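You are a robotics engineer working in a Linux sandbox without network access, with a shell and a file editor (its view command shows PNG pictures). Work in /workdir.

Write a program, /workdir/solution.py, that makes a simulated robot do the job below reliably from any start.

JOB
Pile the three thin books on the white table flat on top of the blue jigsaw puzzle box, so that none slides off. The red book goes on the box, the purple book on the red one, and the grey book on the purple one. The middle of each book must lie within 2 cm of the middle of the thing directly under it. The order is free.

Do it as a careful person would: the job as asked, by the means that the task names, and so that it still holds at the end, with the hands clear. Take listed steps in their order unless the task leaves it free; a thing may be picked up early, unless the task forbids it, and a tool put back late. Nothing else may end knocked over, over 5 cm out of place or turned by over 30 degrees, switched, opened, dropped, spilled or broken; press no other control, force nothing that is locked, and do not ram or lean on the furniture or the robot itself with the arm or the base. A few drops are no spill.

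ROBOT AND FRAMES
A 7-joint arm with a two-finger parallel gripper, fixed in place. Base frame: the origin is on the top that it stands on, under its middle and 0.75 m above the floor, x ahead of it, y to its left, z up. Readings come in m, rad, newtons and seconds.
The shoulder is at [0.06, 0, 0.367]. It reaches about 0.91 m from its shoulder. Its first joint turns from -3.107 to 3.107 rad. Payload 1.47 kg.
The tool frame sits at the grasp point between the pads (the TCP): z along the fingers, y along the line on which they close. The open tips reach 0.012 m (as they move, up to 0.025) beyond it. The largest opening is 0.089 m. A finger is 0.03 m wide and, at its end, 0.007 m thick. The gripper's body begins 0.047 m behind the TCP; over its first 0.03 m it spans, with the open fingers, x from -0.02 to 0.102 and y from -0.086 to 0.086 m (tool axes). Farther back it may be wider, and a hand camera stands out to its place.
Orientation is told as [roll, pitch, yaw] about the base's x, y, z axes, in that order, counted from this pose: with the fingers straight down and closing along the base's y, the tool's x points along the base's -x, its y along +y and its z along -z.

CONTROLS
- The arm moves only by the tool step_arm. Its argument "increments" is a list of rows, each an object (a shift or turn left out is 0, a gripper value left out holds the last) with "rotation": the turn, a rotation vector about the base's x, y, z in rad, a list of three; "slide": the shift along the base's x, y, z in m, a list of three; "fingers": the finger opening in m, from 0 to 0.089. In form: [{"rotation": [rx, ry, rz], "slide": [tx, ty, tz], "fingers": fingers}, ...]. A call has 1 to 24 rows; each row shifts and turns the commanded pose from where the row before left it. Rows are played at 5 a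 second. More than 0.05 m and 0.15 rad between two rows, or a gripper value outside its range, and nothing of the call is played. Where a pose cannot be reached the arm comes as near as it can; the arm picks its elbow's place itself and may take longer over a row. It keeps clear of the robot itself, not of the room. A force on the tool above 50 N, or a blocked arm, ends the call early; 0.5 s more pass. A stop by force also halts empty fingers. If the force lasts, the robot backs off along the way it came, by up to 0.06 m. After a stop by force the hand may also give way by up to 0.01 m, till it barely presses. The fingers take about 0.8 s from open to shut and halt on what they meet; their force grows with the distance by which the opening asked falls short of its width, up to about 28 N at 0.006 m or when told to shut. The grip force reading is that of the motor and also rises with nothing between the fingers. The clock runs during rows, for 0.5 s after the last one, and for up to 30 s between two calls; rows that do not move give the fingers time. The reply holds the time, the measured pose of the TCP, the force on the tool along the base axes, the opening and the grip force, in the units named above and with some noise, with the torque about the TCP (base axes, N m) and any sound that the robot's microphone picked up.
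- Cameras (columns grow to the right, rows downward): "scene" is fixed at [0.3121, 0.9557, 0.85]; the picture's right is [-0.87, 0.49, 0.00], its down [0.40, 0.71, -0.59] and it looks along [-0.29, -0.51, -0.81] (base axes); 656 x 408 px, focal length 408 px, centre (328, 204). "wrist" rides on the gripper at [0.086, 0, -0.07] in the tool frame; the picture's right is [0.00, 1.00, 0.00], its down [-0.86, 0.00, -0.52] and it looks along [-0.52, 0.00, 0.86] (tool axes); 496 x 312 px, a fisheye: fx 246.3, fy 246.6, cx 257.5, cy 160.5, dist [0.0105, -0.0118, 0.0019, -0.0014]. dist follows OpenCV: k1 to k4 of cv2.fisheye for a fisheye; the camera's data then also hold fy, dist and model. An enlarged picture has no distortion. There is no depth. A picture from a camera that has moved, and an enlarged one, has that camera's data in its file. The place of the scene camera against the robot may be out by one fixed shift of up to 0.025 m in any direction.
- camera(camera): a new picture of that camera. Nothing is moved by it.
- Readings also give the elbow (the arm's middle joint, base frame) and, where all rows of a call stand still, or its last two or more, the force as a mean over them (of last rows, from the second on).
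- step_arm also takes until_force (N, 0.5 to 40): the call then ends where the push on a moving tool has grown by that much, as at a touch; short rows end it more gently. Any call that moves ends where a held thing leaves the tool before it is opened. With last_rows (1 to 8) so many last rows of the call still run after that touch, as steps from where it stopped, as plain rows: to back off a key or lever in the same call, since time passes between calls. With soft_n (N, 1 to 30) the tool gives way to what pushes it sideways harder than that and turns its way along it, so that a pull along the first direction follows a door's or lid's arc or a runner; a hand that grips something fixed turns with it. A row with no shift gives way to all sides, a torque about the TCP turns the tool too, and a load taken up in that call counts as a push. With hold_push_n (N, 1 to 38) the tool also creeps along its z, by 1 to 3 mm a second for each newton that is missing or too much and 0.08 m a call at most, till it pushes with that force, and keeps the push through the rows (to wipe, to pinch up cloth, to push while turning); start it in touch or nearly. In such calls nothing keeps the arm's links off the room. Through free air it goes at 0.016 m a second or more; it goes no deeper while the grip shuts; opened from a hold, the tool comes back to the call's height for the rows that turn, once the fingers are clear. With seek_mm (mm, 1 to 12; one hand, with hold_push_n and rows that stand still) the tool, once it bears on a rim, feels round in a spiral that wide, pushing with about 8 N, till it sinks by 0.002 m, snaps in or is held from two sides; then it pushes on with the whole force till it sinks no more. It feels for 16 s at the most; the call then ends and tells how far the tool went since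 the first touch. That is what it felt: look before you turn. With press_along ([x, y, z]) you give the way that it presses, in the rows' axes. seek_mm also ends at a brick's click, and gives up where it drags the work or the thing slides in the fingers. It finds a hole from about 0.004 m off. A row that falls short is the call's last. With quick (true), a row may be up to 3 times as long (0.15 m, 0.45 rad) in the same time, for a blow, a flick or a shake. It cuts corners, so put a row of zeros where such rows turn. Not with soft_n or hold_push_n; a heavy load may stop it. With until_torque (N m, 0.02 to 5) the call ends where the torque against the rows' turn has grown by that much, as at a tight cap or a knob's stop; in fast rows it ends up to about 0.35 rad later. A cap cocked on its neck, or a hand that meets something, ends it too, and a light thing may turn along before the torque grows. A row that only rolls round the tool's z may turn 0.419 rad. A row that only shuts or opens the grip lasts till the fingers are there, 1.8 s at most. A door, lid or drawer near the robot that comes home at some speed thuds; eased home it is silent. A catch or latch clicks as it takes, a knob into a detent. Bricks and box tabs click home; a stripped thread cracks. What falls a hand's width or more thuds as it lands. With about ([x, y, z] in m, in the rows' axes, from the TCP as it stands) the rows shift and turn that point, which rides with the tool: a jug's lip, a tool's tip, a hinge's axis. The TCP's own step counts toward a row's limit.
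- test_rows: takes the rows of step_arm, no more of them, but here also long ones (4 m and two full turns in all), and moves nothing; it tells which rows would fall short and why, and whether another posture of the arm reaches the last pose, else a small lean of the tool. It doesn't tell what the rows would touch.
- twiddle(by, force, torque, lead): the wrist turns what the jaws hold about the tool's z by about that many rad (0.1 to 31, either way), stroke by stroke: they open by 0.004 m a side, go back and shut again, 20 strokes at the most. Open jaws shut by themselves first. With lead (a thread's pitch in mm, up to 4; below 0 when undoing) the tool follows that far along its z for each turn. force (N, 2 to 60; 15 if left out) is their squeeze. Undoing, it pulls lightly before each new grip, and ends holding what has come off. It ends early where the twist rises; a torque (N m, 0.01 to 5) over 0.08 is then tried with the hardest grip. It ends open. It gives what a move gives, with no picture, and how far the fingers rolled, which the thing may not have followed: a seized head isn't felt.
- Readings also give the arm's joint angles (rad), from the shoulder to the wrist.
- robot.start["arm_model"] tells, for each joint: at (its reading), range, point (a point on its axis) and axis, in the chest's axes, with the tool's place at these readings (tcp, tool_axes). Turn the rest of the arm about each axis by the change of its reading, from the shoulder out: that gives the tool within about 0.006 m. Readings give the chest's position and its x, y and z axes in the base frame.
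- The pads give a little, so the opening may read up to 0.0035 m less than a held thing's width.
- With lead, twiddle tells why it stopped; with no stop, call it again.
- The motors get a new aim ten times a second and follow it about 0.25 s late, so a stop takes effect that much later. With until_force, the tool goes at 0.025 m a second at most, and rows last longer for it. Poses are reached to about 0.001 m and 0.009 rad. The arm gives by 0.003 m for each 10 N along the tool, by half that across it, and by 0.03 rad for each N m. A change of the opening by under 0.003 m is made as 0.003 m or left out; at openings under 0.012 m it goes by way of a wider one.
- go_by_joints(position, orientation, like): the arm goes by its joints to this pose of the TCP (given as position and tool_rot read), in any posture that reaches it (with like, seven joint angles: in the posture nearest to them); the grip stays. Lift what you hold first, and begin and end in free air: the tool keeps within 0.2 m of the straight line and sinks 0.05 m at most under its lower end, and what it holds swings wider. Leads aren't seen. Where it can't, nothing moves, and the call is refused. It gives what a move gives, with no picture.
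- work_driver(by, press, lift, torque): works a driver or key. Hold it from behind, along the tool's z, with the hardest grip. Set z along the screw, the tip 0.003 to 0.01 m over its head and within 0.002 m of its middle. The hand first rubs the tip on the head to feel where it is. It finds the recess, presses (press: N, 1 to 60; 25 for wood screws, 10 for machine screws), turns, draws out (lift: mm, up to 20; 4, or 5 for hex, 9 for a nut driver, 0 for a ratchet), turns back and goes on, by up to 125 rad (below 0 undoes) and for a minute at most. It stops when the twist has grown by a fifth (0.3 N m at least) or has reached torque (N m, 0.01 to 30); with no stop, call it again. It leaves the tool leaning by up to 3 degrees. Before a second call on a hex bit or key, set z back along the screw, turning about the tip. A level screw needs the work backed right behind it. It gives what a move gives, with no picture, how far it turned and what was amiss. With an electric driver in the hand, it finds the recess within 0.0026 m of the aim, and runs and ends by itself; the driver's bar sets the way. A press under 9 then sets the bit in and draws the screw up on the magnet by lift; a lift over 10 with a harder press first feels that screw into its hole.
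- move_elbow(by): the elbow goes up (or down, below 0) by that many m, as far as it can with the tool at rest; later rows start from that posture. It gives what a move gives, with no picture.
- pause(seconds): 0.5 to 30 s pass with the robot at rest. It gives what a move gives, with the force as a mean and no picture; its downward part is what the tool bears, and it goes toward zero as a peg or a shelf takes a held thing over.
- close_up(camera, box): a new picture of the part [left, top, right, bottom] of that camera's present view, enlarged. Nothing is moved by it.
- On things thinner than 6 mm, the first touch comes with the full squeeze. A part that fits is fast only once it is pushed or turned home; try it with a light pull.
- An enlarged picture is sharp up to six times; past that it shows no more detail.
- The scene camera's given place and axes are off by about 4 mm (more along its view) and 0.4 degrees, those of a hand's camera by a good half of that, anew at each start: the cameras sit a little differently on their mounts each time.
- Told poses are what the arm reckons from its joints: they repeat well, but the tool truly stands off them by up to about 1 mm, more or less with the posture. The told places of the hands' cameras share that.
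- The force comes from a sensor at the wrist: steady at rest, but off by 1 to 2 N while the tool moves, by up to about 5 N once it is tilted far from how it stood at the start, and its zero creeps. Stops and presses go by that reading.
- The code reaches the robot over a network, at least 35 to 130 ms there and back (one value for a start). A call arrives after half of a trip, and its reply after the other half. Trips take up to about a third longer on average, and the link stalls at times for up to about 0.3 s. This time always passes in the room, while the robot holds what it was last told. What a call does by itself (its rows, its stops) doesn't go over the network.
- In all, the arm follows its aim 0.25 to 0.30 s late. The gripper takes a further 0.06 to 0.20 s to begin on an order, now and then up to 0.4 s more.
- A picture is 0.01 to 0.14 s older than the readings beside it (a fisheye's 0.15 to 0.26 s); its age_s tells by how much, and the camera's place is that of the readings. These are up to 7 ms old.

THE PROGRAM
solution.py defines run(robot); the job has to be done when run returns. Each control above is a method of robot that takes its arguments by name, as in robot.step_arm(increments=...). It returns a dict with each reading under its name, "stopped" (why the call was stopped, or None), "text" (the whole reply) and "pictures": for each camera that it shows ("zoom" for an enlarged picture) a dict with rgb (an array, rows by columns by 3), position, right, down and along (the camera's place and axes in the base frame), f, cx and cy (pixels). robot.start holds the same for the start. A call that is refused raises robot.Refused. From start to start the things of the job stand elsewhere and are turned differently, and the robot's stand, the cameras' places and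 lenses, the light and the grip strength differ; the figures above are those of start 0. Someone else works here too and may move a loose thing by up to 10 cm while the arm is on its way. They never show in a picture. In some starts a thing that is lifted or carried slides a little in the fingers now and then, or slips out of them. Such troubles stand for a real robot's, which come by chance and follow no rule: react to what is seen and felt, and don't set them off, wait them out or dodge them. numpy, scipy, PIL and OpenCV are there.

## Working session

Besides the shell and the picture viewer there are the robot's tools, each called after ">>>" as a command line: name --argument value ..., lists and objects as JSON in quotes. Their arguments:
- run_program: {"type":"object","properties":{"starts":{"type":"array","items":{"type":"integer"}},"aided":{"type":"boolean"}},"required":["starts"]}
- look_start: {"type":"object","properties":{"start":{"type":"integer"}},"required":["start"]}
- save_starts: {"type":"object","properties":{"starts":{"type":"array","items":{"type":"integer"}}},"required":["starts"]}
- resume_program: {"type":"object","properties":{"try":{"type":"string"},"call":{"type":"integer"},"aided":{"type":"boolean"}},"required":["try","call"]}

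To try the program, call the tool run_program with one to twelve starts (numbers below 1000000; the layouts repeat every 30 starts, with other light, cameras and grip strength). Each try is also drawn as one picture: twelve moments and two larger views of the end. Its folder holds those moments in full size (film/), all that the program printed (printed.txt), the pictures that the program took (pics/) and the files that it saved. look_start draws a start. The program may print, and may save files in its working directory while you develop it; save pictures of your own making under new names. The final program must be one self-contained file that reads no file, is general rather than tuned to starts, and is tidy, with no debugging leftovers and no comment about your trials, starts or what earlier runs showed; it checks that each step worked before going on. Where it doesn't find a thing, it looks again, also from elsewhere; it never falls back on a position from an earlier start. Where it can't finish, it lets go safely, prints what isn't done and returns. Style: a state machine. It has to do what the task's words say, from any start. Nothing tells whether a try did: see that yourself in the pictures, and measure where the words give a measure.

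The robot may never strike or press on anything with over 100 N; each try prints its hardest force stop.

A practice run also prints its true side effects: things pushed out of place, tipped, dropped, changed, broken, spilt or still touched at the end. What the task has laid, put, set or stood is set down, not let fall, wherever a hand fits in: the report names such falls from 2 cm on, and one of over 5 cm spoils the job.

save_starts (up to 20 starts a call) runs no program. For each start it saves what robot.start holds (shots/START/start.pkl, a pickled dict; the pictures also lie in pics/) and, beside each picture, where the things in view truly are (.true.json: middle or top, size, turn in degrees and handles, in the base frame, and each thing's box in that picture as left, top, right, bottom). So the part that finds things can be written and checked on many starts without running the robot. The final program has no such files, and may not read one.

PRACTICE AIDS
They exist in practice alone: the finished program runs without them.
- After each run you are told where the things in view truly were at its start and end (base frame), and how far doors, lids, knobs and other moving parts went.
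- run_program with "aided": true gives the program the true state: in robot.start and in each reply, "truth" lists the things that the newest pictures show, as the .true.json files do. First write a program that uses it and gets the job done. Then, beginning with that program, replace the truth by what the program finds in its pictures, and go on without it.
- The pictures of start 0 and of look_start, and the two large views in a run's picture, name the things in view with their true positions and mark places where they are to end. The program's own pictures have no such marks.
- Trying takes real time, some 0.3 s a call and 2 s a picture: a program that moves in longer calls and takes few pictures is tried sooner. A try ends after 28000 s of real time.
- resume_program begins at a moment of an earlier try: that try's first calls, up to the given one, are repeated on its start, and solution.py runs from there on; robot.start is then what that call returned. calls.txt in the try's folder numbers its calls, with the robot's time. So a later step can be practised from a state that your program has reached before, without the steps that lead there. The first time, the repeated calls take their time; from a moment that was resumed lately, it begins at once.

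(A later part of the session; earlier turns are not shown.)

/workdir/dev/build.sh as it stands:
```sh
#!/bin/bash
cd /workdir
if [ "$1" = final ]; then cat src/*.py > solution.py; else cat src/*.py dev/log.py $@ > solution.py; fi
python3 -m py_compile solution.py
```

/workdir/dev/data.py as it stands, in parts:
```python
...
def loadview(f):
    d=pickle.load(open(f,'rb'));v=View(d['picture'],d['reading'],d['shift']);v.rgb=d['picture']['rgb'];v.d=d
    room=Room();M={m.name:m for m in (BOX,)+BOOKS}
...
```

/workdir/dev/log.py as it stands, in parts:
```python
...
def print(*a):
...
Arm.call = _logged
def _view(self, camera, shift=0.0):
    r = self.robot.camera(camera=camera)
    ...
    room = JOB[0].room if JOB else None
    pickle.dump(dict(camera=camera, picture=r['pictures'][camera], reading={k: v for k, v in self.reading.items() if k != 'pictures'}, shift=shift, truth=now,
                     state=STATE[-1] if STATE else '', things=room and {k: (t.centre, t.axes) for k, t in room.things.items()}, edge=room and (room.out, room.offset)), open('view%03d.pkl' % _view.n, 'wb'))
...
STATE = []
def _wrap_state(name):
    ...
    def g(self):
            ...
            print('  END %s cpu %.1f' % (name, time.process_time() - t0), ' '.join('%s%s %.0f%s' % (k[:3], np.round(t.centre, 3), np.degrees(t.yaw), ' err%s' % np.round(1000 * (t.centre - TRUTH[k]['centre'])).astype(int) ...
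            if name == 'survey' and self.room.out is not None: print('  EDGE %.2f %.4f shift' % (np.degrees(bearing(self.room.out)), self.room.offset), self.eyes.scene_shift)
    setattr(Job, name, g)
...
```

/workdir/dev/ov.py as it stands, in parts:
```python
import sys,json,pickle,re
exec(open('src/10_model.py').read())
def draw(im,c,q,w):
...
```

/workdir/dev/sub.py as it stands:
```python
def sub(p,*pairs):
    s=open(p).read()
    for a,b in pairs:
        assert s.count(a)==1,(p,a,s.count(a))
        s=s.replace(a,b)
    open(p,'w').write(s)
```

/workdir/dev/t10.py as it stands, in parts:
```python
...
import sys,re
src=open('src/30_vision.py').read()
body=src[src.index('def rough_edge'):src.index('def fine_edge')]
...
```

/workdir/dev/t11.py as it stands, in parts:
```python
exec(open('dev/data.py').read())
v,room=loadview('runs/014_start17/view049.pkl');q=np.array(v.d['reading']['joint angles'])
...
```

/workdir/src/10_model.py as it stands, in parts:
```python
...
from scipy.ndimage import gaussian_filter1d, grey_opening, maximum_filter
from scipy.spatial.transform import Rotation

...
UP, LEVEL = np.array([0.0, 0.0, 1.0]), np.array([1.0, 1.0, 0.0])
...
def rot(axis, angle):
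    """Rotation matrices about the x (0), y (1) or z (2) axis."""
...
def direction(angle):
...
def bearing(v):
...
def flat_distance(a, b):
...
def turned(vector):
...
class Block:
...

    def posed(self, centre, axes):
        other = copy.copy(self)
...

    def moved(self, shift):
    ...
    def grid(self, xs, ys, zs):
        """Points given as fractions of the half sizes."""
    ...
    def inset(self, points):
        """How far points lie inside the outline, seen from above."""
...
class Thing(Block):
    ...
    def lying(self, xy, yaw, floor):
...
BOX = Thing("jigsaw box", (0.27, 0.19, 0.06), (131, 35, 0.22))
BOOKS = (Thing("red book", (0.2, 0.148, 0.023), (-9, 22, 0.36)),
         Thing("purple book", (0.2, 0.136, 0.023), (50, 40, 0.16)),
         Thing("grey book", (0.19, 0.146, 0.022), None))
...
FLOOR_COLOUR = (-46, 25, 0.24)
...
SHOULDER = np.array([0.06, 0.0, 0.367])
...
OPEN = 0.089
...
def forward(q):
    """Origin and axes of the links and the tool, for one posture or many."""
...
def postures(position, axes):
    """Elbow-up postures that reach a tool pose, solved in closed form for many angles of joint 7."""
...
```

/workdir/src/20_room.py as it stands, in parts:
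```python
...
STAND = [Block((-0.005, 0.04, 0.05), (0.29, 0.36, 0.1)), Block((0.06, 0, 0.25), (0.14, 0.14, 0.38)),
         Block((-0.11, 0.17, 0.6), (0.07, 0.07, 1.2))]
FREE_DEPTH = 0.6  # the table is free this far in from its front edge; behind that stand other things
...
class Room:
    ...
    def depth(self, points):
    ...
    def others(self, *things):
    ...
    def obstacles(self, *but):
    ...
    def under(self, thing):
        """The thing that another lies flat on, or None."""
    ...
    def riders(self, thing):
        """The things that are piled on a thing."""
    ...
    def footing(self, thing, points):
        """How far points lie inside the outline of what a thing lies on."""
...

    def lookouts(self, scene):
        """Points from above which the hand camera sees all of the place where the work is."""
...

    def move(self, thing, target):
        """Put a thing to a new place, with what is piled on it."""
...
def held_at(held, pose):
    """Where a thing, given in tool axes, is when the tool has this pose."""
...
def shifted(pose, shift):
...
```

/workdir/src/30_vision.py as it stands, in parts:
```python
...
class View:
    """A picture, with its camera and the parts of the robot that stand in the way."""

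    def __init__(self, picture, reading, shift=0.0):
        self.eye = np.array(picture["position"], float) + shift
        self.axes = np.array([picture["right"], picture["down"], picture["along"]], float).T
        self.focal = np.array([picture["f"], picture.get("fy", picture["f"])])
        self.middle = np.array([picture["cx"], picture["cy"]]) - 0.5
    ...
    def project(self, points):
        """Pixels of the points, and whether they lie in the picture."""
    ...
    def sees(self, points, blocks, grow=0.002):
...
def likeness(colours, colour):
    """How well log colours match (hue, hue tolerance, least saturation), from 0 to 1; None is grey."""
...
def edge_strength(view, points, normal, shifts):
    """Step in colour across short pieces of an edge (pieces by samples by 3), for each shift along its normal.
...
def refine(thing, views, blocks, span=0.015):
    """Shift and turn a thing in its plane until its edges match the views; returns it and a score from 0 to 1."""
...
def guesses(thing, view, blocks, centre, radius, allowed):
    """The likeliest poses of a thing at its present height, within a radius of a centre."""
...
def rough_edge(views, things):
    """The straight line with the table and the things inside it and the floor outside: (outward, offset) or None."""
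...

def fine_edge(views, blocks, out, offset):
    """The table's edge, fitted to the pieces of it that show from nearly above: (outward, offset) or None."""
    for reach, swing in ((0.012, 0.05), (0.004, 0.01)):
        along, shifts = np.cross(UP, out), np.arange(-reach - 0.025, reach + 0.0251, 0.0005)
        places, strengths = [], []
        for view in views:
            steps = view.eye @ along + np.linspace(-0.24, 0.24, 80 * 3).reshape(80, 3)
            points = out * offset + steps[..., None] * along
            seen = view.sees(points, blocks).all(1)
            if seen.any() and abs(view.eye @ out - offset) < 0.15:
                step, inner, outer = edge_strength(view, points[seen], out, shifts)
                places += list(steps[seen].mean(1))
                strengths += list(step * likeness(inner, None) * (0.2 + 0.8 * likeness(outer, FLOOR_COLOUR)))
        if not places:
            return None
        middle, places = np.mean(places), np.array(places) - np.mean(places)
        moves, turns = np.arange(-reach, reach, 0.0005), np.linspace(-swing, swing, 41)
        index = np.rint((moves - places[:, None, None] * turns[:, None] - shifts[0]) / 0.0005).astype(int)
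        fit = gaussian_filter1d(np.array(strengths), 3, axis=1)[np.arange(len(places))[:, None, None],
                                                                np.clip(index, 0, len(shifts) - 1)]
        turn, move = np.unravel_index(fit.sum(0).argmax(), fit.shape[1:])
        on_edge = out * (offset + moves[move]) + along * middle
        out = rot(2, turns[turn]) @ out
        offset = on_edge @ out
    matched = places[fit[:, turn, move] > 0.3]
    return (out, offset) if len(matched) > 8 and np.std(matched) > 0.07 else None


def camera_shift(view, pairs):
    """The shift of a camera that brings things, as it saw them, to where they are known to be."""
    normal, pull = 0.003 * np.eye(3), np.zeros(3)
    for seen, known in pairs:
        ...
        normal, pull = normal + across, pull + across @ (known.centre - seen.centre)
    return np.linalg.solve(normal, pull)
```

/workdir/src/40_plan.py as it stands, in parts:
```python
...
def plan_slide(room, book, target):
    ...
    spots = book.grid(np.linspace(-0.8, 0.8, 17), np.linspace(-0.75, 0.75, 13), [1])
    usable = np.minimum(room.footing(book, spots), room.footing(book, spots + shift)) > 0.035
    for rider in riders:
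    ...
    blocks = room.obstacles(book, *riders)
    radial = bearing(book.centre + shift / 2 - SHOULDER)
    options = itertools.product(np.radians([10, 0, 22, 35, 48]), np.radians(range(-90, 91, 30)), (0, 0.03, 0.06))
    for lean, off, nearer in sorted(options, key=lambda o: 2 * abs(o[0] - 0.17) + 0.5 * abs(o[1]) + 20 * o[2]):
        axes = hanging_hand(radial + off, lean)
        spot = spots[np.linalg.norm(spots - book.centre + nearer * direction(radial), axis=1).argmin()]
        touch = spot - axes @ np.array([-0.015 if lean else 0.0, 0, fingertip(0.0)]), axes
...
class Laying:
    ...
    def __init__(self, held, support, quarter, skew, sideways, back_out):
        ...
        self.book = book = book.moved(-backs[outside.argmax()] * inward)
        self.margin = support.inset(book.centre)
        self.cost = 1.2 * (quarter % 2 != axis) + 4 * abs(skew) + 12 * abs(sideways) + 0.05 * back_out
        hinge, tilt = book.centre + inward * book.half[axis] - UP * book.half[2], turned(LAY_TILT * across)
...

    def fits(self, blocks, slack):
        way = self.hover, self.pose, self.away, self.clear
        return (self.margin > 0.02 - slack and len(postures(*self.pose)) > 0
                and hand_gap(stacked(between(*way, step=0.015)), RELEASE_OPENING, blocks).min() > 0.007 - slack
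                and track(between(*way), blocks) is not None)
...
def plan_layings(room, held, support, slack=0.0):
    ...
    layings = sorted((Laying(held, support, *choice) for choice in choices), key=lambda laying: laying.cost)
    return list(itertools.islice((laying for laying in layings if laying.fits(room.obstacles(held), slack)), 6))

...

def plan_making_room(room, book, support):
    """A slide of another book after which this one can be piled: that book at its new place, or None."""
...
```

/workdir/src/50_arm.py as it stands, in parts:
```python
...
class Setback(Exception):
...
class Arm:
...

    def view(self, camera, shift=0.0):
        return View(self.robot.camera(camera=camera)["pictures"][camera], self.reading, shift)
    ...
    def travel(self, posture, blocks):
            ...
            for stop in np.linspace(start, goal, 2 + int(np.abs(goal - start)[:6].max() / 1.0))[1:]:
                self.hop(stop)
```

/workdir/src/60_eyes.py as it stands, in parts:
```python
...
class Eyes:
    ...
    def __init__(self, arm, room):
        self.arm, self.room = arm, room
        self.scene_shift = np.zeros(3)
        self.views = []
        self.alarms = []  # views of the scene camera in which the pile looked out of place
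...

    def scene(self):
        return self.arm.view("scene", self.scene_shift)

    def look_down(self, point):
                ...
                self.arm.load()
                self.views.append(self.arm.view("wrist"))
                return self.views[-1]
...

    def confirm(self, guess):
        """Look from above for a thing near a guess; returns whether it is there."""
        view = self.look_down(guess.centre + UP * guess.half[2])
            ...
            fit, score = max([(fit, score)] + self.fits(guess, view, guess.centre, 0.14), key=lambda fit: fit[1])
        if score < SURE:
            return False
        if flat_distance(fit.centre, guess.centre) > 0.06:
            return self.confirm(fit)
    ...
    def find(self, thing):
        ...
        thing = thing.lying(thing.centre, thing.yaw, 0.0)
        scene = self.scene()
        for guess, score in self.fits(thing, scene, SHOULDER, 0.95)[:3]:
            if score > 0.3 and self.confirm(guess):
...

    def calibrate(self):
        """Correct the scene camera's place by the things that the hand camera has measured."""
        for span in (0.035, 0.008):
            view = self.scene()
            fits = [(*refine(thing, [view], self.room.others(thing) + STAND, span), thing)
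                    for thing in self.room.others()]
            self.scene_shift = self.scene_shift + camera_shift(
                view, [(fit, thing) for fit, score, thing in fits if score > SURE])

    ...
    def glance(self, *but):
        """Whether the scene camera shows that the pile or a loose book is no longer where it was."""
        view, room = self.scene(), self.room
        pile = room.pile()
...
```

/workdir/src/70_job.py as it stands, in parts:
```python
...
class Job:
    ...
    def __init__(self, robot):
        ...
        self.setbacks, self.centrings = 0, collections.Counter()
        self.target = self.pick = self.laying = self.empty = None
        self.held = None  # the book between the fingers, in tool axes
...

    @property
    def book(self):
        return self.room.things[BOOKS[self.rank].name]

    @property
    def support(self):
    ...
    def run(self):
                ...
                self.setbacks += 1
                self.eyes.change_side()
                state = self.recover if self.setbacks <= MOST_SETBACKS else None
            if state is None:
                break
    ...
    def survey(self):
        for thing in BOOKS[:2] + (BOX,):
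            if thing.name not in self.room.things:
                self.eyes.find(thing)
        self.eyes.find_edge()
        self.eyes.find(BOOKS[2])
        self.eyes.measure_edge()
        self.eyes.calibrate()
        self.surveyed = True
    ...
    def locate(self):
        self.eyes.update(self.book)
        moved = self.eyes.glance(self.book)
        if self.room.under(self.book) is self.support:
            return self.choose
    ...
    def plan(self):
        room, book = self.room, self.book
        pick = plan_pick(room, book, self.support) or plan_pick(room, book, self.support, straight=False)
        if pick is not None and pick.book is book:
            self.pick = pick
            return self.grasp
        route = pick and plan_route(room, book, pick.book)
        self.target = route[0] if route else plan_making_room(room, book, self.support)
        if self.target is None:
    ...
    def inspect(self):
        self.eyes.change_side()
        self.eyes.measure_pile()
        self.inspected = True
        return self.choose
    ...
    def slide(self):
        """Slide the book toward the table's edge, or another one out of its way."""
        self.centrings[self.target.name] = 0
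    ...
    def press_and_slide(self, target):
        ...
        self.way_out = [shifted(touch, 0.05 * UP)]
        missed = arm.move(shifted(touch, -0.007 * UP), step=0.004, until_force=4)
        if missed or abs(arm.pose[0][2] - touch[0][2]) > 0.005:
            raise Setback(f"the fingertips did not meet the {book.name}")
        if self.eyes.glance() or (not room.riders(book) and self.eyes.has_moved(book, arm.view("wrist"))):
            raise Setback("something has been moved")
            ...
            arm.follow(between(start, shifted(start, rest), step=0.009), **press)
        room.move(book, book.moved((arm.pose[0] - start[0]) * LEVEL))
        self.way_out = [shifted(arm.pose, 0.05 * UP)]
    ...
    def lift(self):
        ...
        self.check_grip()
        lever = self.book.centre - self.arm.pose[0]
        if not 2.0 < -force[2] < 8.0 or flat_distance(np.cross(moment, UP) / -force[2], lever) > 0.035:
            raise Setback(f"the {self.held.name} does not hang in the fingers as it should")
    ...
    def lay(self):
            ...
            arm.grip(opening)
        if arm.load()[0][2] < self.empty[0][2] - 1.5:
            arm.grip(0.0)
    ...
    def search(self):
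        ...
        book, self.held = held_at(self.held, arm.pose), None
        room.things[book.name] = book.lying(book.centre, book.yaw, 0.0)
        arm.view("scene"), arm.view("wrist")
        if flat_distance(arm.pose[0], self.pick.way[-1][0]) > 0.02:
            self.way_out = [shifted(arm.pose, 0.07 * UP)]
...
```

```bash
cd /workdir; cp -r src dev/src_014; cat > /tmp/ed.py <<'EOF'
exec(open('dev/sub.py').read())
sub('src/10_model.py',
("from scipy.spatial.transform","from scipy.optimize import linprog\nfrom scipy.spatial.transform"),
('''    def posed(self, centre, axes):''','''    @property
    def is_level(self):
        return self.axes[2, 2] > 0.9995

    def posed(self, centre, axes):'''))
sub('src/20_room.py',
('''    def lookouts(self, scene):''','''    def settled(self, thing):
        """A thing as it comes to rest where it is: flat on the table or on another thing, or leaning on one."""
        flat, steps = thing.lying(thing.centre, thing.yaw, 0.0), np.linspace(-1, 1, 25)
        points = flat.grid(steps, steps, [-1])
        beneath = [other for other in self.others(thing, *self.riders(thing)) if other.is_level] + STAND[:1]
        floor = np.max([block.top * (block.inset(points) > 0.002) for block in beneath], axis=0)
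        terms = np.c_[(points - flat.centre)[:, :2], np.ones(len(points))]
        slope_x, slope_y, height = linprog(UP, -terms, -floor, bounds=(None, None)).x  # the lowest plane over them
        angle = np.arctan(np.hypot(slope_x, slope_y))
        tilt = turned(angle * direction(np.arctan2(-slope_x, slope_y)))
        return thing.posed(flat.centre * LEVEL + UP * (height + thing.half[2] / np.cos(angle)), tilt @ flat.axes)

    def lookouts(self, scene):'''))
sub('src/30_vision.py',
('''    for reach, swing in ((0.012, 0.05), (0.004, 0.01)):
        along, shifts = np.cross(UP, out), np.arange(-reach - 0.025, reach + 0.0251, 0.0005)
''','''    for reach, swing in ((0.035, 0.18), (0.008, 0.03), (0.004, 0.01)):
        along, shifts = np.cross(UP, out), np.arange(-reach - 0.4 * swing - 0.02, reach + 0.4 * swing + 0.02, 0.0005)
'''),
('''            seen = view.sees(points, blocks).all(1)
            if seen.any() and abs(view.eye @ out - offset) < 0.15:
                step, inner, outer = edge_strength(view, points[seen], out, shifts)
                places += list(steps[seen].mean(1))
                strengths += list(step * likeness(inner, None) * (0.2 + 0.8 * likeness(outer, FLOOR_COLOUR)))
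''','''            if abs(view.eye @ out - offset) < 0.15:
                seen = view.sees(points[:, 1:2] + shifts[:, None] * out, blocks, 0.008)
                step, inner, outer = edge_strength(view, points, out, shifts)
                places += list(steps.mean(1))
                strengths += list(seen * step * likeness(inner, None) * (0.2 + 0.8 * likeness(outer, FLOOR_COLOUR)))
'''),
("np.linspace(-swing, swing, 41)\n        index = np.rint((moves - places","np.linspace(-swing, swing, 61)\n        index = np.rint((moves - places"))
sub('src/40_plan.py',
('''    usable = np.minimum(room.footing(book, spots), room.footing(book, spots + shift)) > 0.035''',
 '''    usable = np.minimum(room.footing(book, spots), room.footing(target, spots + shift)) > 0.035'''),
('''    radial = bearing(book.centre + shift / 2 - SHOULDER)
''','''    radial = bearing(book.centre + shift / 2 - SHOULDER)
    aim = book.centre + 0.2 * book.axes[:, 2] * LEVEL  # a leaning book is pressed on its low part
'''),
("np.linalg.norm(spots - book.centre + nearer","np.linalg.norm(spots - aim + nearer"),
('''        self.margin = support.inset(book.centre)
''','''        self.centred = book.lying(support.centre, yaw, support.top)
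        self.margin = support.inset(book.centre)
'''),
('''    def fits(self, blocks, slack):
        way = self.hover, self.pose, self.away, self.clear
        return (self.margin > 0.02 - slack and len(postures(*self.pose)) > 0
''','''    def fits(self, room, slack):
        way, blocks = (self.hover, self.pose, self.away, self.clear), room.obstacles(self.book)
        return (self.margin > 0.02 - slack and len(postures(*self.pose)) > 0
                and slide_is_free(room, self.centred, self.book, 0.015 - slack)
'''),
("laying.fits(room.obstacles(held), slack)","laying.fits(room, slack)"),
('''def plan_making_room(''','''def plan_sliding_off(room, book):
    """The nearest free place on the table to which a book can be slid off what it has fallen on, or None."""
    downhill = book.axes[:, 2] * LEVEL
    ways = sorted(map(direction, np.radians(range(0, 360, 15))), key=lambda way: -way @ downhill)
    for length, way in itertools.product(np.arange(0.04, 0.32, 0.02), ways):
        target = book.lying(book.centre + length * way, book.yaw, 0.0)
        if ((book.is_level or way @ downhill > 0) and 0.05 < room.depth(target.centre) < FREE_DEPTH - 0.1
                and slide_is_free(room, target, target, 0.02) and plan_slide(room, book, target)):
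            return target
    return None


def plan_making_room('''))
sub('src/50_arm.py',
('''    def view(self, camera, shift=0.0):''','''    def view(self, camera, shift):'''),
('''                self.hop(stop)
''','''                self.hop(stop)

'''))
sub('src/30_vision.py',
('''    """A picture, with its camera and the parts of the robot that stand in the way."""

    def __init__(self, picture, reading, shift=0.0):
        self.eye = np.array(picture["position"], float) + shift
        self.axes = np.array([picture["right"], picture["down"], picture["along"]], float).T
''','''    """A picture, with its camera (shifted along its own axes) and the parts of the robot that stand in the way."""

    def __init__(self, picture, reading, shift):
        self.axes = np.array([picture["right"], picture["down"], picture["along"]], float).T
        self.eye = picture["position"] + self.axes @ shift
'''),
('''    """The shift of a camera that brings things, as it saw them, to where they are known to be."""''',
 '''    """The shift of a camera, in its axes, that brings things as it saw them to where they are known to be."""'''),
('''    return np.linalg.solve(normal, pull)
''','''    return np.linalg.solve(normal, pull) @ view.axes


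def common_shift(views, places):
    """The shift of a camera, in its axes, after which several of its views show a thing at one place, or None."""
    effects = np.array([view.axes[:2] for view in views])
    effects = np.concatenate(effects - effects.mean(0))
    spread = np.concatenate(np.mean(places, 0)[:2] - np.array(places)[:, :2])
    shift = np.linalg.solve(effects.T @ effects + np.diag([0.1, 0.1, 2.0]), effects.T @ spread)
    return shift if np.abs(effects @ shift - spread).max() < 0.005 and np.abs(shift).max() < 0.01 else None

'''))
sub('src/60_eyes.py',
("        self.scene_shift = np.zeros(3)\n","        self.shifts = {\"scene\": np.zeros(3), \"wrist\": np.zeros(3)}  # corrections of the cameras' places\n"),
('''    def scene(self):
        return self.arm.view("scene", self.scene_shift)
''','''    def view(self, camera):
        return self.arm.view(camera, self.shifts[camera])
'''),
('self.views.append(self.arm.view("wrist"))','self.views.append(self.view("wrist"))'),
('''    def confirm(self, guess):
''','''    def resting_fits(self, thing, view):
        """The likely poses, each with its score, of a thing that may lie on others or lean on them."""
        room, found = self.room, []
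        for floor in (0.01, 0.023, 0.04, 0.06, 0.083, 0.106):
            level = thing.lying(thing.centre, thing.yaw, floor)
            for fit in guesses(level, view, STAND, thing.centre, 0.14, room.in_work_area)[:3]:
                for span in (0.025, 0.015, 0.006):
                    fit, score = refine(room.settled(fit), [view], room.others(thing) + STAND, span)
                found.append((room.settled(fit), score))
        return found

    def confirm(self, guess):
'''),
('''        if score < SURE:
            return False
''','''        if self.room.out is not None and (score < 0.7 or abs(self.room.settled(fit).top - fit.top) > 0.003):
            fit, score = max([(fit, score)] + self.resting_fits(guess, view), key=lambda fit: fit[1])
        if score < SURE:
            return False
'''),
("        scene = self.scene()\n","        scene = self.view(\"scene\")\n"),
('''    def calibrate(self):
        """Correct the scene camera's place by the things that the hand camera has measured."""
        for span in (0.035, 0.008):
            view = self.scene()
''','''    def calibrate_wrist(self, thing):
        """Correct the hand camera's place by measuring a thing from three sides."""
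        views, places = [], []
        for _ in range(3):
            self.update(self.room.things[thing.name])
            views.append(self.views[-1])
            places.append(self.room.things[thing.name].centre)
            self.change_side()
        shift = common_shift(views, places)
        if shift is None:
            raise Setback(f"the looks at the {thing.name} do not agree")
        self.shifts["wrist"] += shift
        for view in self.views:
            view.eye += view.axes @ shift
        self.room.things[thing.name] = self.room.things[thing.name].moved(views[-1].axes @ shift * LEVEL)

    def calibrate_scene(self):
        """Correct the scene camera's place by the things that the hand camera has measured."""
        for span in (0.035, 0.008):
            view = self.view("scene")
'''),
('''            self.scene_shift = self.scene_shift + camera_shift(
                view, [(fit, thing) for fit, score, thing in fits if score > SURE])''',
'''            self.shifts["scene"] += camera_shift(view, [(fit, thing) for fit, score, thing in fits if score > SURE])'''),
("view, room = self.scene(), self.room","view, room = self.view(\"scene\"), self.room"))
sub('src/70_job.py',
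('''        for thing in BOOKS[:2] + (BOX,):
            if thing.name not in self.room.things:
                self.eyes.find(thing)
''','''        if len(self.room.things) < 2:
            self.eyes.find(BOOKS[0])
            self.eyes.calibrate_wrist(BOOKS[0])
        for thing in (BOOKS[1], BOX):
            if thing.name not in self.room.things:
                self.eyes.find(thing)
'''),
("self.eyes.calibrate()","self.eyes.calibrate_scene()"),
("self.target = self.pick = self.laying = self.empty = None","self.target = self.pick = self.laying = self.empty = self.weight = None"),
('''        room, book = self.room, self.book
        pick = plan_pick(''','''        room, book = self.room, self.book
        if not book.is_level or room.under(book) is not None:
            self.target = plan_sliding_off(room, book)
            if self.target is None:
                raise Setback(f"there is no way to slide the {book.name} off what it lies on")
            return self.slide
        pick = plan_pick('''),
('''        self.eyes.change_side()
        self.eyes.measure_pile()
''','''        self.eyes.measure_pile()
'''),
('''"""Slide the book toward the table's edge, or another one out of its way."""''','''"""Slide the book toward the table's edge or off what it has fallen on, or another one out of its way."""'''),
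('''        missed = arm.move(shifted(touch, -0.007 * UP), step=0.004, until_force=4)
        if missed or abs(arm.pose[0][2] - touch[0][2]) > 0.005:''','''        leeway = 0.005 if book.is_level else 0.015
        missed = arm.move(shifted(touch, -(leeway + 0.002) * UP), step=0.004, until_force=4)
        if missed or abs(arm.pose[0][2] - touch[0][2]) > leeway:'''),
('self.eyes.has_moved(book, arm.view("wrist"))','self.eyes.has_moved(book, self.eyes.view("wrist"))'),
("room.move(book, book.moved((arm.pose[0] - start[0]) * LEVEL))","room.move(book, book.lying(book.centre + arm.pose[0] - start[0], book.yaw, target.bottom))"),
('''        lever = self.book.centre - self.arm.pose[0]
        if not 2.0 < -force[2] < 8.0 or flat_distance(np.cross(moment, UP) / -force[2], lever) > 0.035:''',
'''        lever, self.weight = self.book.centre - self.arm.pose[0], -force[2]
        if not 2.0 < self.weight < 8.0 or flat_distance(np.cross(moment, UP) / self.weight, lever) > 0.035:'''),
("if arm.load()[0][2] < self.empty[0][2] - 1.5:","if arm.load()[0][2] - hanging < self.weight - 2.0:"),
('''        room.things[book.name] = book.lying(book.centre, book.yaw, 0.0)
        arm.view("scene"), arm.view("wrist")
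''','''        room.things[book.name] = book  # till it is found, the arm keeps as high as it was carried
'''),
('''        self.eyes.update(self.book)
        return self.review
''','''        self.eyes.update(book.lying(book.centre, book.yaw, 0.0))
        return self.review
'''))
sub('dev/log.py',("def _view(self, camera, shift=0.0):","def _view(self, camera, shift):"),("self.eyes.scene_shift","self.eyes.shifts"),("shift=shift, truth","shift=shift.copy(), own_axes=True, truth"))
sub('dev/data.py',("v=View(d['picture'],d['reading'],d['shift']);","P=d['picture'];A=np.array([P['right'],P['down'],P['along']]).T;v=View(P,d['reading'],d['shift'] if d.get('own_axes') else (d['shift']+np.zeros(3))@A);"))
EOF
python3 /tmp/ed.py && dev/build.sh && grep -n 'released\|pause' runs/014_start22/log.txt | sed -n 12,40p | cut -c1-160
cat > dev/t12.py <<'EOF'
exec(open('dev/data.py').read())
import sys,time
old={};exec(''.join(open(f).read() for f in sorted(glob.glob('dev/src_014/[1-3]*.py'))),old)
for run in sys.argv[1:]:
    V=[loadview(f) for f in sorted(glob.glob(run+'/view*.pkl'))[:40]]
    W=[v for v,r in V if v.d['state']=='survey' and v.d['camera']=='wrist']
    first=[v for v,r in V if r.out is None and v.d['camera']=='wrist'][:12]
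    room=next(r for v,r in V if r.out is not None and len(r.things)==4)
    e0=rough_edge(first,[t for t in room.others() if t.colour]) or rough_edge(W,room.others())
    T=next(v for v,r in V if 'red book' in v.d['truth']).d['truth']
    red=np.array(T['red book']['centre']);row=run
    def show(e):
        if e is None: return '  |    None   '
        ang=round(np.degrees(bearing(e[0]))/45)*45
        return '  | %5.1f %4.1f'%(np.degrees(bearing(e[0]))-ang,1000*(e[1]-red@e[0]-.05))
    t0=time.time()
    row+=show(e0)+show(old['fine_edge'](W,room.others()+STAND,*e0))+show(fine_edge(W,room.others()+STAND,*e0))
    for turn,sh in((.12,.01),(-.12,-.015)):
        p=red+e0[0]*(e0[1]-red@e0[0]+sh);o=rot(2,turn)@e0[0]
        row+=show(fine_edge(W,room.others()+STAND,o,p@o))
    print(row,'%.1f'%(time.time()-t0))
EOF
OMP_NUM_THREADS=1 python3 dev/t12.py runs/013_* runs/014_* 2>&1 | tail -30
```

```text
135:     98.3 pause {} p[0.5082, 0.4864, 0.0836] r[-1.526, 0.059, -3.079] F[0.8, 0.0, -3.1] M[0.23, -0.07, 0.11] w0.0228 g28 q[0.01, 1.28, 0.64, 1.58, 1.5, 0.9,
141:    102.6 pause {} p[0.5083, 0.4868, 0.0828] r[-1.517, 0.061, -3.077] F[0.6, -0.2, -0.5] M[0.1, 0.0, 0.08] w0.0584 g0 q[0.01, 1.28, 0.64, 1.58, 1.5, 0.89, -
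147:    111.6 pause {} p[0.4681, 0.4975, 0.2672] r[-0.002, 0.367, -1.691] F[-0.6, -0.2, -0.4] M[0.06, -0.09, -0.04] w0.0584 g0 q[0.82, 0.44, 0.01, 1.73, 0.32, 0
163:    127.7 pause {} p[0.3937, 0.565, 0.2665] r[0.002, 0.37, -1.539] F[-0.4, -0.3, -0.1] M[0.05, -0.06, -0.03] w0.0000 g23 q[0.98, 0.48, 0.01, 1.67, 0.32, 0.7
171:    133.2 pause {} p[0.3343, -0.0184, 0.2071] r[0.0, 0.364, -1.443] F[-0.7, -0.2, 0.1] M[0.03, -0.1, -0.05] w0.0000 g23 q[-0.18, -0.36, -0.12, 2.78, 0.37, 0
196:    157.4 pause {} p[0.3404, -0.0441, 0.2072] r[0.002, 0.366, -1.529] F[-0.4, -0.4, -0.2] M[0.08, -0.06, -0.03] w0.0000 g23 q[-0.46, -0.32, 0.09, 2.74, 0.46
210:    170.5 pause {} p[0.3823, -0.0341, 0.0112] r[-1.572, -0.002, -2.63] F[0.7, -1.1, 1.4] M[-0.17, -0.11, 0.0] w0.0552 g0 q[-0.48, 1.38, -0.07, 1.36, 0.61, 1
218:    174.2 pause {} p[0.3822, -0.0339, 0.0265] r[-1.571, -0.005, -2.63] F[1.2, -1.4, -2.5] M[-0.42, -0.33, 0.04] w0.0228 g28 q[-0.48, 1.33, -0.07, 1.41, 0.6,
233:    188.5 pause {} p[0.347, 0.2777, 0.2072] r[-0.002, 0.37, 2.203] F[0.8, 0.4, -1.7] M[-0.13, 0.05, -0.05] w0.0000 g22 q[0.76, 0.04, 0.17, 2.38, -0.47, 0.9,
242:    193.7 pause {} p[0.3387, 0.6167, 0.2667] r[-0.003, 0.365, -3.114] F[0.3, 0.4, -2.3] M[-0.04, -0.09, -0.02] w0.0000 g22 q[1.38, 0.68, -0.2, 1.33, -0.25, 
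250:    199.3 pause {} p[0.3139, 0.2496, 0.2067] r[-0.002, 0.368, 2.738] F[0.8, 0.7, -2.2] M[-0.14, 0.0, -0.06] w0.0000 g23 q[1.0, -0.21, -0.08, 2.68, -0.63, 0.
271:    220.2 pause {} p[0.4421, 0.1832, 0.2065] r[0.002, 0.365, 1.889] F[0.9, 0.0, -0.8] M[-0.03, 0.11, -0.05] w0.0000 g23 q[0.6, 0.11, -0.0, 2.29, -0.45, 0.9,
285:    235.7 pause {} p[0.5, 0.0847, 0.0114] r[-1.571, -0.003, -2.779] F[1.1, -1.2, 0.9] M[-0.11, -0.07, 0.08] w0.0548 g0 q[-0.4, 1.46, 0.15, 1.22, 0.83, 1.78,
292:    239.8 pause {} p[0.5003, 0.0847, 0.0263] r[-1.564, 0.0, -2.779] F[0.7, -1.2, -3.6] M[-0.27, -0.21, 0.03] w0.0232 g28 q[-0.41, 1.4, 0.15, 1.28, 0.83, 1.7
304:    254.7 pause {} p[0.3193, 0.5119, 0.1311] r[-1.484, 0.021, 2.311] F[1.6, 0.9, -9.2] M[0.24, -0.35, 0.06] w0.0228 g28 q[0.04, 1.44, 0.99, 2.34, 2.95, 1.63
306:    258.2 pause {} p[0.3184, 0.5118, 0.1057] r[-1.504, 0.016, 2.3] F[2.0, 0.5, -6.5] M[0.57, -0.57, 0.05] w0.0228 g28 q[0.09, 1.48, 0.92, 2.28, 2.89, 1.67, 
312:    263.6 pause {} p[0.3185, 0.5117, 0.1041] r[-1.492, 0.021, 2.302] F[1.9, 0.8, -5.3] M[0.52, -0.57, 0.09] w0.0580 g0 q[0.09, 1.48, 0.93, 2.29, 2.9, 1.66, 
340:    291.3 pause {} p[0.3664, 0.576, 0.2671] r[-0.002, 0.365, -2.058] F[-0.1, -0.1, -0.8] M[0.06, -0.05, 0.0] w0.0548 g0 q[1.05, 0.44, 0.03, 1.77, -0.02, 0.5
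347:    295.8 pause {} p[0.417, 0.1923, 0.2069] r[0.002, 0.369, 2.475] F[0.6, 0.8, -1.6] M[-0.15, 0.02, -0.05] w0.0548 g0 q[0.7, -0.06, -0.08, 2.52, -0.61, 0.66
368:    314.8 pause {} p[0.4316, 0.1849, 0.207] r[0.002, 0.368, 2.444] F[0.8, 0.7, -1.6] M[-0.15, 0.04, -0.06] w0.0000 g22 q[0.72, -0.03, -0.13, 2.49, -0.6, 0.6
383:    330.0 pause {} p[0.5168, 0.0997, 0.0104] r[-1.571, 0.0, -2.723] F[1.0, -1.3, 1.1] M[-0.14, -0.09, 0.05] w0.0552 g0 q[-0.52, 1.58, 0.43, 1.08, 0.57, 1.73
390:    333.9 pause {} p[0.517, 0.0993, 0.0255] r[-1.564, 0.002, -2.723] F[1.0, -1.0, -3.1] M[-0.34, -0.26, 0.06] w0.0228 g28 q[-0.53, 1.52, 0.43, 1.15, 0.58, 1
403:    347.6 pause {} p[0.3172, 0.5091, 0.131] r[-1.49, 0.019, 2.288] F[1.8, 1.0, -9.4] M[0.28, -0.42, 0.06] w0.0228 g28 q[0.1, 1.38, 0.97, 2.35, 3.0, 1.68, -2
405:    351.1 pause {} p[0.3169, 0.5094, 0.1051] r[-1.496, 0.021, 2.288] F[1.7, 1.1, -8.4] M[0.26, -0.42, 0.02] w0.0228 g28 q[0.13, 1.43, 0.91, 2.3, 2.95, 1.7, 
407:    353.1 pause {} p[0.3172, 0.5087, 0.1044] r[-1.498, 0.019, 2.29] F[1.7, 2.4, -5.0] M[0.81, -0.64, 0.2] w0.0228 g28 q[0.13, 1.43, 0.91, 2.3, 2.95, 1.7, -2
413:    357.9 pause {} p[0.3173, 0.5088, 0.1048] r[-1.498, 0.017, 2.288] F[1.6, 0.8, -5.3] M[0.52, -0.6, 0.06] w0.0580 g0 q[0.13, 1.43, 0.91, 2.3, 2.95, 1.7, -2
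438:    384.2 pause {} p[0.3948, 0.5652, 0.2671] r[-0.002, 0.365, -1.539] F[-0.5, -0.1, 0.0] M[0.02, -0.09, -0.03] w0.0548 g0 q[0.98, 0.49, 0.01, 1.66, 0.31, 0.
445:    388.8 pause {} p[0.4929, 0.101, 0.207] r[0.004, 0.367, -1.218] F[-0.4, -0.2, 0.6] M[0.0, -0.07, -0.02] w0.0544 g0 q[0.18, 0.16, -0.11, 2.22, 0.47, 0.92,
459:    401.3 pause {} p[0.5135, 0.0956, 0.0129] r[-1.573, 0.0, -2.739] F[1.0, -0.9, 1.1] M[-0.14, -0.09, 0.07] w0.0548 g0 q[-0.35, 1.51, 0.13, 1.1, 0.86, 1.84,
Traceback (most recent call last):
  File "/workdir/dev/t12.py", line 17, in <module>
    row+=show(e0)+show(old['fine_edge'](W,room.others()+STAND,*e0))+show(fine_edge(W,room.others()+STAND,*e0))
                                                                         ~~~~~~~~~^^^^^^^^^^^^^^^^^^^^^^^^^^^
  File "src/30_vision.py", line 268, in fine_edge
    step, inner, outer = edge_strength(view, points, out, shifts)
                         ~~~~~~~~~~~~~^^^^^^^^^^^^^^^^^^^^^^^^^^^
  File "src/30_vision.py", line 85, in edge_strength
    step = np.linalg.norm(beside(1) - beside(-1), axis=-1)
                          ~~~~~~^^^
  File "src/30_vision.py", line 83, in beside
    return view.colours(points[:, None] + offsets[..., None, None] * normal).mean(2)
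           ~~~~~~~~~~~~^^^^^^^^^^^^^^^^^^^^^^^^^^^^^^^^^^^^^^^^^^^^^^^^^^^^^
  File "src/30_vision.py", line 39, in colours
    colours = cv2.remap(self.image, rows, None, cv2.INTER_LINEAR, borderMode=cv2.BORDER_REPLICATE)
cv2.error: OpenCV(4.12.0) /io/opencv/modules/imgproc/src/imgwarp.cpp:1713: error: (-215:Assertion failed) dst.cols < SHRT_MAX && dst.rows < SHRT_MAX && src.cols < SHRT_MAX && src.rows < SHRT_MAX in function 'remap'
```

```bash
cd /workdir; cat > /tmp/ed.py <<'EOF'
exec(open('dev/sub.py').read())
s=open('src/30_vision.py').read()
a=s.index('def fine_edge');b=s.index('def camera_shift')
s=s[:a]+'''def fine_edge(views, blocks, out, offset):
    """The table's edge, fitted to the pieces of it that show from nearly above: (outward, offset) or None."""
    for reach, swing in ((0.035, 0.18), (0.01, 0.03), (0.004, 0.01)):
        along, cell = np.cross(UP, out), max(reach / 35, 0.0005)
        shifts = np.arange(-1, 1, cell / (reach + 0.4 * swing + 0.02)) * (reach + 0.4 * swing + 0.02)
        places, strengths = [], []
        for view in views:
            steps = view.eye @ along + np.linspace(-0.24, 0.24, 80 * 3).reshape(80, 3)
            points = out * offset + steps[..., None] * along
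            shown = view.project(points)[1].all(1)
            if shown.any() and abs(view.eye @ out - offset) < 0.15:
                seen = view.sees(points[shown, 1:2] + shifts[:, None] * out, blocks, 0.008)
                step, inner, outer = edge_strength(view, points[shown], out, shifts)
                places += list(steps[shown].mean(1))
                strengths += list(seen * step * likeness(inner, None) * (0.2 + 0.8 * likeness(outer, FLOOR_COLOUR)))
        if not places:
            return None
        middle, places = np.mean(places), np.array(places) - np.mean(places)
        moves, turns = np.arange(-reach, reach, cell), np.linspace(-swing, swing, 61)
        index = np.rint((moves - places[:, None, None] * turns[:, None] - shifts[0]) / cell).astype(int)
        fit = gaussian_filter1d(np.array(strengths), 3, axis=1)[np.arange(len(places))[:, None, None],
                                                                np.clip(index, 0, len(shifts) - 1)]
        turn, move = np.unravel_index(fit.sum(0).argmax(), fit.shape[1:])
        on_edge = out * (offset + moves[move]) + along * middle
        out = rot(2, turns[turn]) @ out
        offset = on_edge @ out
    matched = places[fit[:, turn, move] > 0.3]
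    return (out, offset) if len(matched) > 8 and np.std(matched) > 0.07 else None


'''+s[b:]
open('src/30_vision.py','w').write(s)
sub('src/70_job.py',("hanging < self.weight - 2.0:","hanging < 0.68 * self.weight:"))
EOF
python3 /tmp/ed.py; OMP_NUM_THREADS=1 python3 dev/t12.py runs/013_* runs/014_* 2>&1 | tail -30
cat > dev/w1.py <<'EOF'
import re,sys,numpy as np
R=[]
for run in sys.argv[1:]:
    st=None;P={}
    for l in open(run+'/log.txt'):
        if l.startswith('STATE'): st=l.split()[1];P[st]=[];opened=False
        if st=='lay' and 'w0.05' in l and 'step_arm' in l: opened=True
        if ' pause ' in l:
            f=eval(re.search(r'F(\[.*?\])',l).group(1))[2];P[st].append(f)
            if st=='lay' and opened and len(P['lay'])>1 and 'done' not in P['lay']:
                w=P['grasp'][-1]-P['lift'][-1];R.append(((f-P['lay'][0])/w,w,run));P['lay'].append('done')
R.sort();print(len(R),[(round(a,2),round(b,1),c[-9:]) for a,b,c in R[:8]],R[-1])
EOF
python3 dev/w1.py runs/013_* runs/014_*
```

```text
runs/013_start10  |  -1.0  1.9  |  -0.0 -0.1  |  -0.0  0.0  |  -0.1 -0.3  |  -0.1 -0.2 1.3
runs/013_start12  |  -0.0  0.6  |  -0.1 -1.4  |  -0.1 -1.9  |  -0.1 -1.7  |  -0.1 -1.8 1.2
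runs/013_start13  |  -0.5  2.7  |  -0.0 -0.0  |  -0.1  0.5  |  -0.1  0.3  |  -0.1  0.3 1.2
runs/013_start2  |  -0.0  3.1  |   0.1 -0.2  |   0.1  0.1  |   0.1 -0.2  |   0.1 -0.3 1.3
runs/013_start3  |   0.5 -0.6  |   0.2 -0.5  |   0.2 -0.9  |   0.2 -0.7  |   0.2 -0.8 1.3
Traceback (most recent call last):
  File "/workdir/dev/t12.py", line 8, in <module>
    room=next(r for v,r in V if r.out is not None and len(r.things)==4)
StopIteration
62 [(0.79, 4.8, '13_start2'), (0.84, 4.5, '4_start21'), (0.85, 3.9, '4_start14'), (0.86, 4.4, '13_start2'), (0.87, 4.5, '4_start22'), (0.87, 4.7, '13_start8'), (0.89, 4.4, '4_start22'), (0.9, 4.2, '4_start15')] (1.1860465116279066, 4.300000000000001, 'runs/014_start20')
```

```bash
cd /workdir; OMP_NUM_THREADS=1 python3 dev/t12.py runs/013_start[89] runs/014_* 2>&1 | tail -30
```

```text
runs/013_start8  |   1.0 -0.1  |   0.5  0.4  |   0.6  0.7  |   0.6  0.8  |   0.6  0.9 1.1
runs/013_start9  |   0.5 -2.9  |  -0.2 -1.5  |  -0.1 -1.4  |  -0.1 -1.2  |  -0.1 -1.2 1.1
runs/014_start12  |  -0.0  0.6  |  -0.1 -1.4  |  -0.1 -1.4  |  -0.1 -1.7  |  -0.1 -1.6 1.1
runs/014_start14  |   0.5  2.9  |   0.2 -0.4  |   0.2 -0.3  |   0.2 -0.3  |   0.3 -0.2 1.1
runs/014_start15  |  -0.0  2.2  |   0.1 -0.3  |   0.1 -0.4  |   0.0 -0.4  |   0.1  0.1 1.1
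runs/014_start16  |  -1.0  0.6  |  -0.1  0.4  |  -0.1  0.2  |  -0.1  0.1  |  -0.0  0.3 1.0
runs/014_start17  |   0.5  3.5  |  -0.1  1.2  |  -0.0  1.6  |  -0.0  1.2  |  -0.0  1.3 1.0
runs/014_start18  |   0.0 -3.0  |  -0.2 -2.0  |  -0.1 -2.1  |  -0.1 -2.0  |  -0.1 -1.7 1.4
runs/014_start19  |  -8.0 -17.3  |    None     |  -0.6 -1.8  |  -0.6 -2.0  |    None    2.7
runs/014_start20  |   0.5  2.5  |   0.2  0.7  |   0.2  0.8  |   0.2  0.6  |   0.2  0.9 1.0
runs/014_start21  |   1.0  1.1  |   0.2  4.0  |   0.2  3.7  |   0.2  4.0  |   0.2  3.8 1.0
runs/014_start22  |   0.5 -3.9  |   0.0 -2.6  |   0.0 -2.6  |   0.0 -2.8  |   0.0 -2.8 1.0
runs/014_start24  |  -0.0  1.0  |  -0.0  0.5  |  -0.0  0.5  |  -0.0  0.5  |  -0.0  0.4 1.1
runs/014_start4  |   1.0 -1.1  |   0.3  0.4  |   0.2  0.7  |   0.2  0.8  |   0.2  0.9 1.1
```

```bash
cd /workdir; (OMP_NUM_THREADS=1 python3 dev/p1.py 0 15 > dev/o1.txt 2>&1 &  OMP_NUM_THREADS=1 python3 dev/p1.py 15 30 > dev/o2.txt 2>&1; wait); cat dev/o1.txt dev/o2.txt
```

```text
 0 | ds 0.00 phi 38 c2.5 m25 n13 14.2s | ds 0.00 phi 28 c1.3 m22 n21 10.7s | ds-0.08 phi 48 c0.0 m31 n15 1.4s
 1 | ds-0.02 phi 38 c1.6 m32 n11 1.0s | ds-0.08 phi 15 c0.0 m28 n14 ROOM red 4.4s | ds-0.40 phi 28 c0.0 m30 n14 1.3s
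 2 | ds 0.00 phi 28 c1.2 m31 n13 1.9s | ds-0.02 phi-15 c1.2 m28 n15 3.9s | ds-0.20 phi 28 c1.2 m30 n15 3.6s
 3 | ds-0.02 phi 28 c1.3 m31 n14 1.5s | ds 0.00 phi -0 c0.0 m27 n18 0.9s | ds-0.54 phi -0 c0.0 m29 n19 1.2s
 4 | ds-0.04 phi 28 c1.2 m31 n17 11.5s | ds-0.22 phi 38 c2.5 m25 n17 31.2s | ds 0.00 phi 38 c1.2 m31 n23 2.8s
 5 | ds 0.00 phi 38 c1.3 m25 n13 1.4s | ds 0.00 phi 28 c0.0 m28 n21 0.9s | ds-0.22 phi 38 c0.0 m31 n16 0.8s
 6 | ds 0.00 phi 38 c0.5 m32 n15 1.4s | ds 0.00 phi 28 c0.1 m28 n22 1.0s | ds-0.18 phi 38 c0.0 m31 n17 0.7s
 7 | ds 0.00 phi 28 c0.0 m31 n11 0.5s | ds 0.00 phi-15 c0.0 m28 n14 0.7s | ds-0.42 phi -0 c0.0 m29 n14 0.8s
 8 | ds-0.02 phi 28 c1.2 m31 n14 1.8s | ds 0.00 phi 15 c2.2 m24 n19 6.8s | ds-0.54 phi -0 c0.4 m29 n21 3.7s
 9 | ds-0.02 phi 28 c0.0 m31 n17 0.6s | ds 0.00 phi 15 c0.0 m28 n22 0.7s | ds-0.18 phi 38 c0.0 m31 n20 0.7s
10 | ds 0.00 phi 28 c0.0 m31 n15 0.5s | ds 0.00 phi 15 c0.0 m28 n21 0.6s | ds-0.12 phi 38 c0.0 m31 n17 0.8s
11 | ds 0.00 phi 15 c0.0 m31 n17 0.5s | ds-0.24 phi 15 c0.0 m28 n18 0.6s | ds 0.00 phi -0 c0.0 m29 n21 0.5s
12 | ds 0.00 phi 28 c1.2 m31 n13 1.9s | ds 0.00 phi 48 c2.0 m24 n20 2.6s | ds-0.16 phi 38 c0.4 m31 n20 4.2s
13 | ds 0.00 phi 28 c1.2 m31 n16 1.5s | ds 0.00 phi -0 c1.6 m27 n18 3.2s | ds-0.12 phi 38 c1.2 m31 n18 3.1s
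14 | ds-0.02 phi 28 c1.2 m31 n11 1.4s | ds-0.02 phi -0 c0.0 m27 n14 ROOM red 4.8s | ds-0.54 phi -0 c0.0 m29 n16 1.4s
15 | ds 0.00 phi 28 c1.2 m31 n15 2.0s | ds 0.00 phi -0 c0.0 m27 n18 ROOM red 6.0s | ds-0.42 phi -0 c0.0 m29 n19 0.9s
16 | ds 0.00 phi 48 c0.1 m32 n15 1.9s | ds 0.00 phi 28 c0.0 m28 n21 1.1s | ds-0.12 phi 38 c0.0 m31 n16 0.6s
17 | ds 0.00 phi 48 c0.0 m32 n22 1.8s | ds-0.18 phi 38 c0.0 m29 n23 0.6s | ds 0.00 phi 28 c0.0 m30 n24 1.4s
18 | ds-0.04 phi 28 c1.2 m31 n15 1.5s | ds-0.18 phi 38 c0.0 m29 n17 ROOM red 4.2s | ds-0.04 phi -0 c0.0 m29 n20 0.5s
19 | ds 0.00 phi 28 c0.0 m31 n15 1.3s | ds 0.00 phi 15 c0.0 m28 n21 0.7s | ds-0.22 phi 28 c0.0 m30 n18 0.9s
20 | ds-0.02 phi 28 c1.2 m31 n13 1.5s | ds-0.08 phi-15 c1.6 m28 n25 23.3s | ds-0.18 phi 38 c1.2 m31 n15 3.1s
21 | ds 0.00 phi 28 c0.4 m31 n13 1.0s | ds 0.00 phi-15 c0.4 m28 n15 1.9s | ds-0.42 phi -0 c0.0 m29 n15 0.9s
22 | ds-0.02 phi 28 c0.4 m31 n18 2.9s | ds 0.00 phi 15 c0.0 m28 n23 0.9s | ds-0.54 phi -0 c0.0 m29 n25 2.5s
23 | ds 0.00 phi 28 c0.0 m31 n16 0.6s | ds 0.00 phi-15 c0.0 m28 n23 0.8s | ds-0.42 phi -0 c0.0 m29 n22 0.9s
24 | ds-0.02 phi 28 c0.0 m31 n10 0.5s | ds 0.00 phi 15 c0.0 m28 n15 0.7s | ds-0.18 phi 38 c0.0 m31 n14 0.7s
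25 | ds-0.02 phi 28 c0.0 m31 n13 0.5s | ds 0.00 phi 15 c0.0 m28 n17 0.7s | ds-0.18 phi 38 c0.0 m31 n16 0.7s
26 | ds 0.00 phi 38 c0.9 m26 n13 2.0s | ds 0.00 phi 38 c0.0 m29 n20 1.3s | ds-0.12 phi 38 c0.0 m31 n15 0.6s
27 | ds-0.02 phi 28 c1.2 m31 n16 1.5s | ds-0.02 phi -0 c0.0 m27 n20 ROOM red 4.7s | ds-0.54 phi -0 c0.0 m29 n23 1.3s
28 | ds-0.02 phi 28 c0.1 m31 n19 0.5s | ds 0.00 phi 28 c0.0 m28 n25 0.8s | ds-0.18 phi 38 c0.0 m31 n20 0.6s
29 | ds-0.02 phi 28 c0.0 m31 n14 0.5s | ds 0.00 phi 15 c0.0 m28 n18 0.8s | ds-0.18 phi 38 c0.0 m31 n17 0.8s
```

```bash
cd /workdir; cat > dev/drop.py <<'EOF'

# ---- development: let the book fall at chosen places
_carry = Job.carry
_N = collections.Counter()
def carry(self):
    arm, room = self.arm, self.room
    _N[self.rank] += 1
    n = _N[self.rank]
    if n > 2: return _carry(self)
    STATE.append('drop'); print('STATE drop')
    rng = np.random.default_rng(int(arm.reading['clock'] * 10))
    loose = [b for b in room.others(self.held, BOX) if room.under(b) is None]
    pose = None
    if n == 2 and loose:
        other = min(loose, key=lambda b: flat_distance(b.centre, self.book.centre))
        way = (other.centre - self.book.centre) * LEVEL
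        d = np.linalg.norm(way)
        goal = shifted(arm.pose, way / d * (d - rng.uniform(0.03, 0.17)) + 0.085 * UP - 0.02 * room.out)
        poses = between(arm.pose, shifted(arm.pose, 0.085 * UP), goal)
        run = track(poses, room.obstacles(self.held), arm.posture)
        if run is not None: self.trail += run; self.convey(run); pose = goal
    if pose is None:
        layings = plan_layings(room, self.held, self.support) + plan_layings(room, self.held, self.support, 0.003)
        laying, run = plan_transfer(room, self.held, arm.pose, layings, arm.posture) or plan_transfer(room, self.held, arm.pose, layings)
        want = rng.uniform(-0.06, -0.005)
        box = room.things[BOX.name]
        k = int(np.argmin([abs(box.inset(held_at(self.held, forward(q)['tool']).centre * LEVEL) - want) for q in run]))
        self.trail += run; self.convey(run[:k + 1])
    here = arm.pose
    arm.follow([here, here, shifted(here, -0.045 * here[1][:, 2])], OPEN)
    arm.grip(0.0)
    self.check_grip()
Job.carry = carry
EOF
dev/build.sh dev/drop.py
```

```text
(no output)
```

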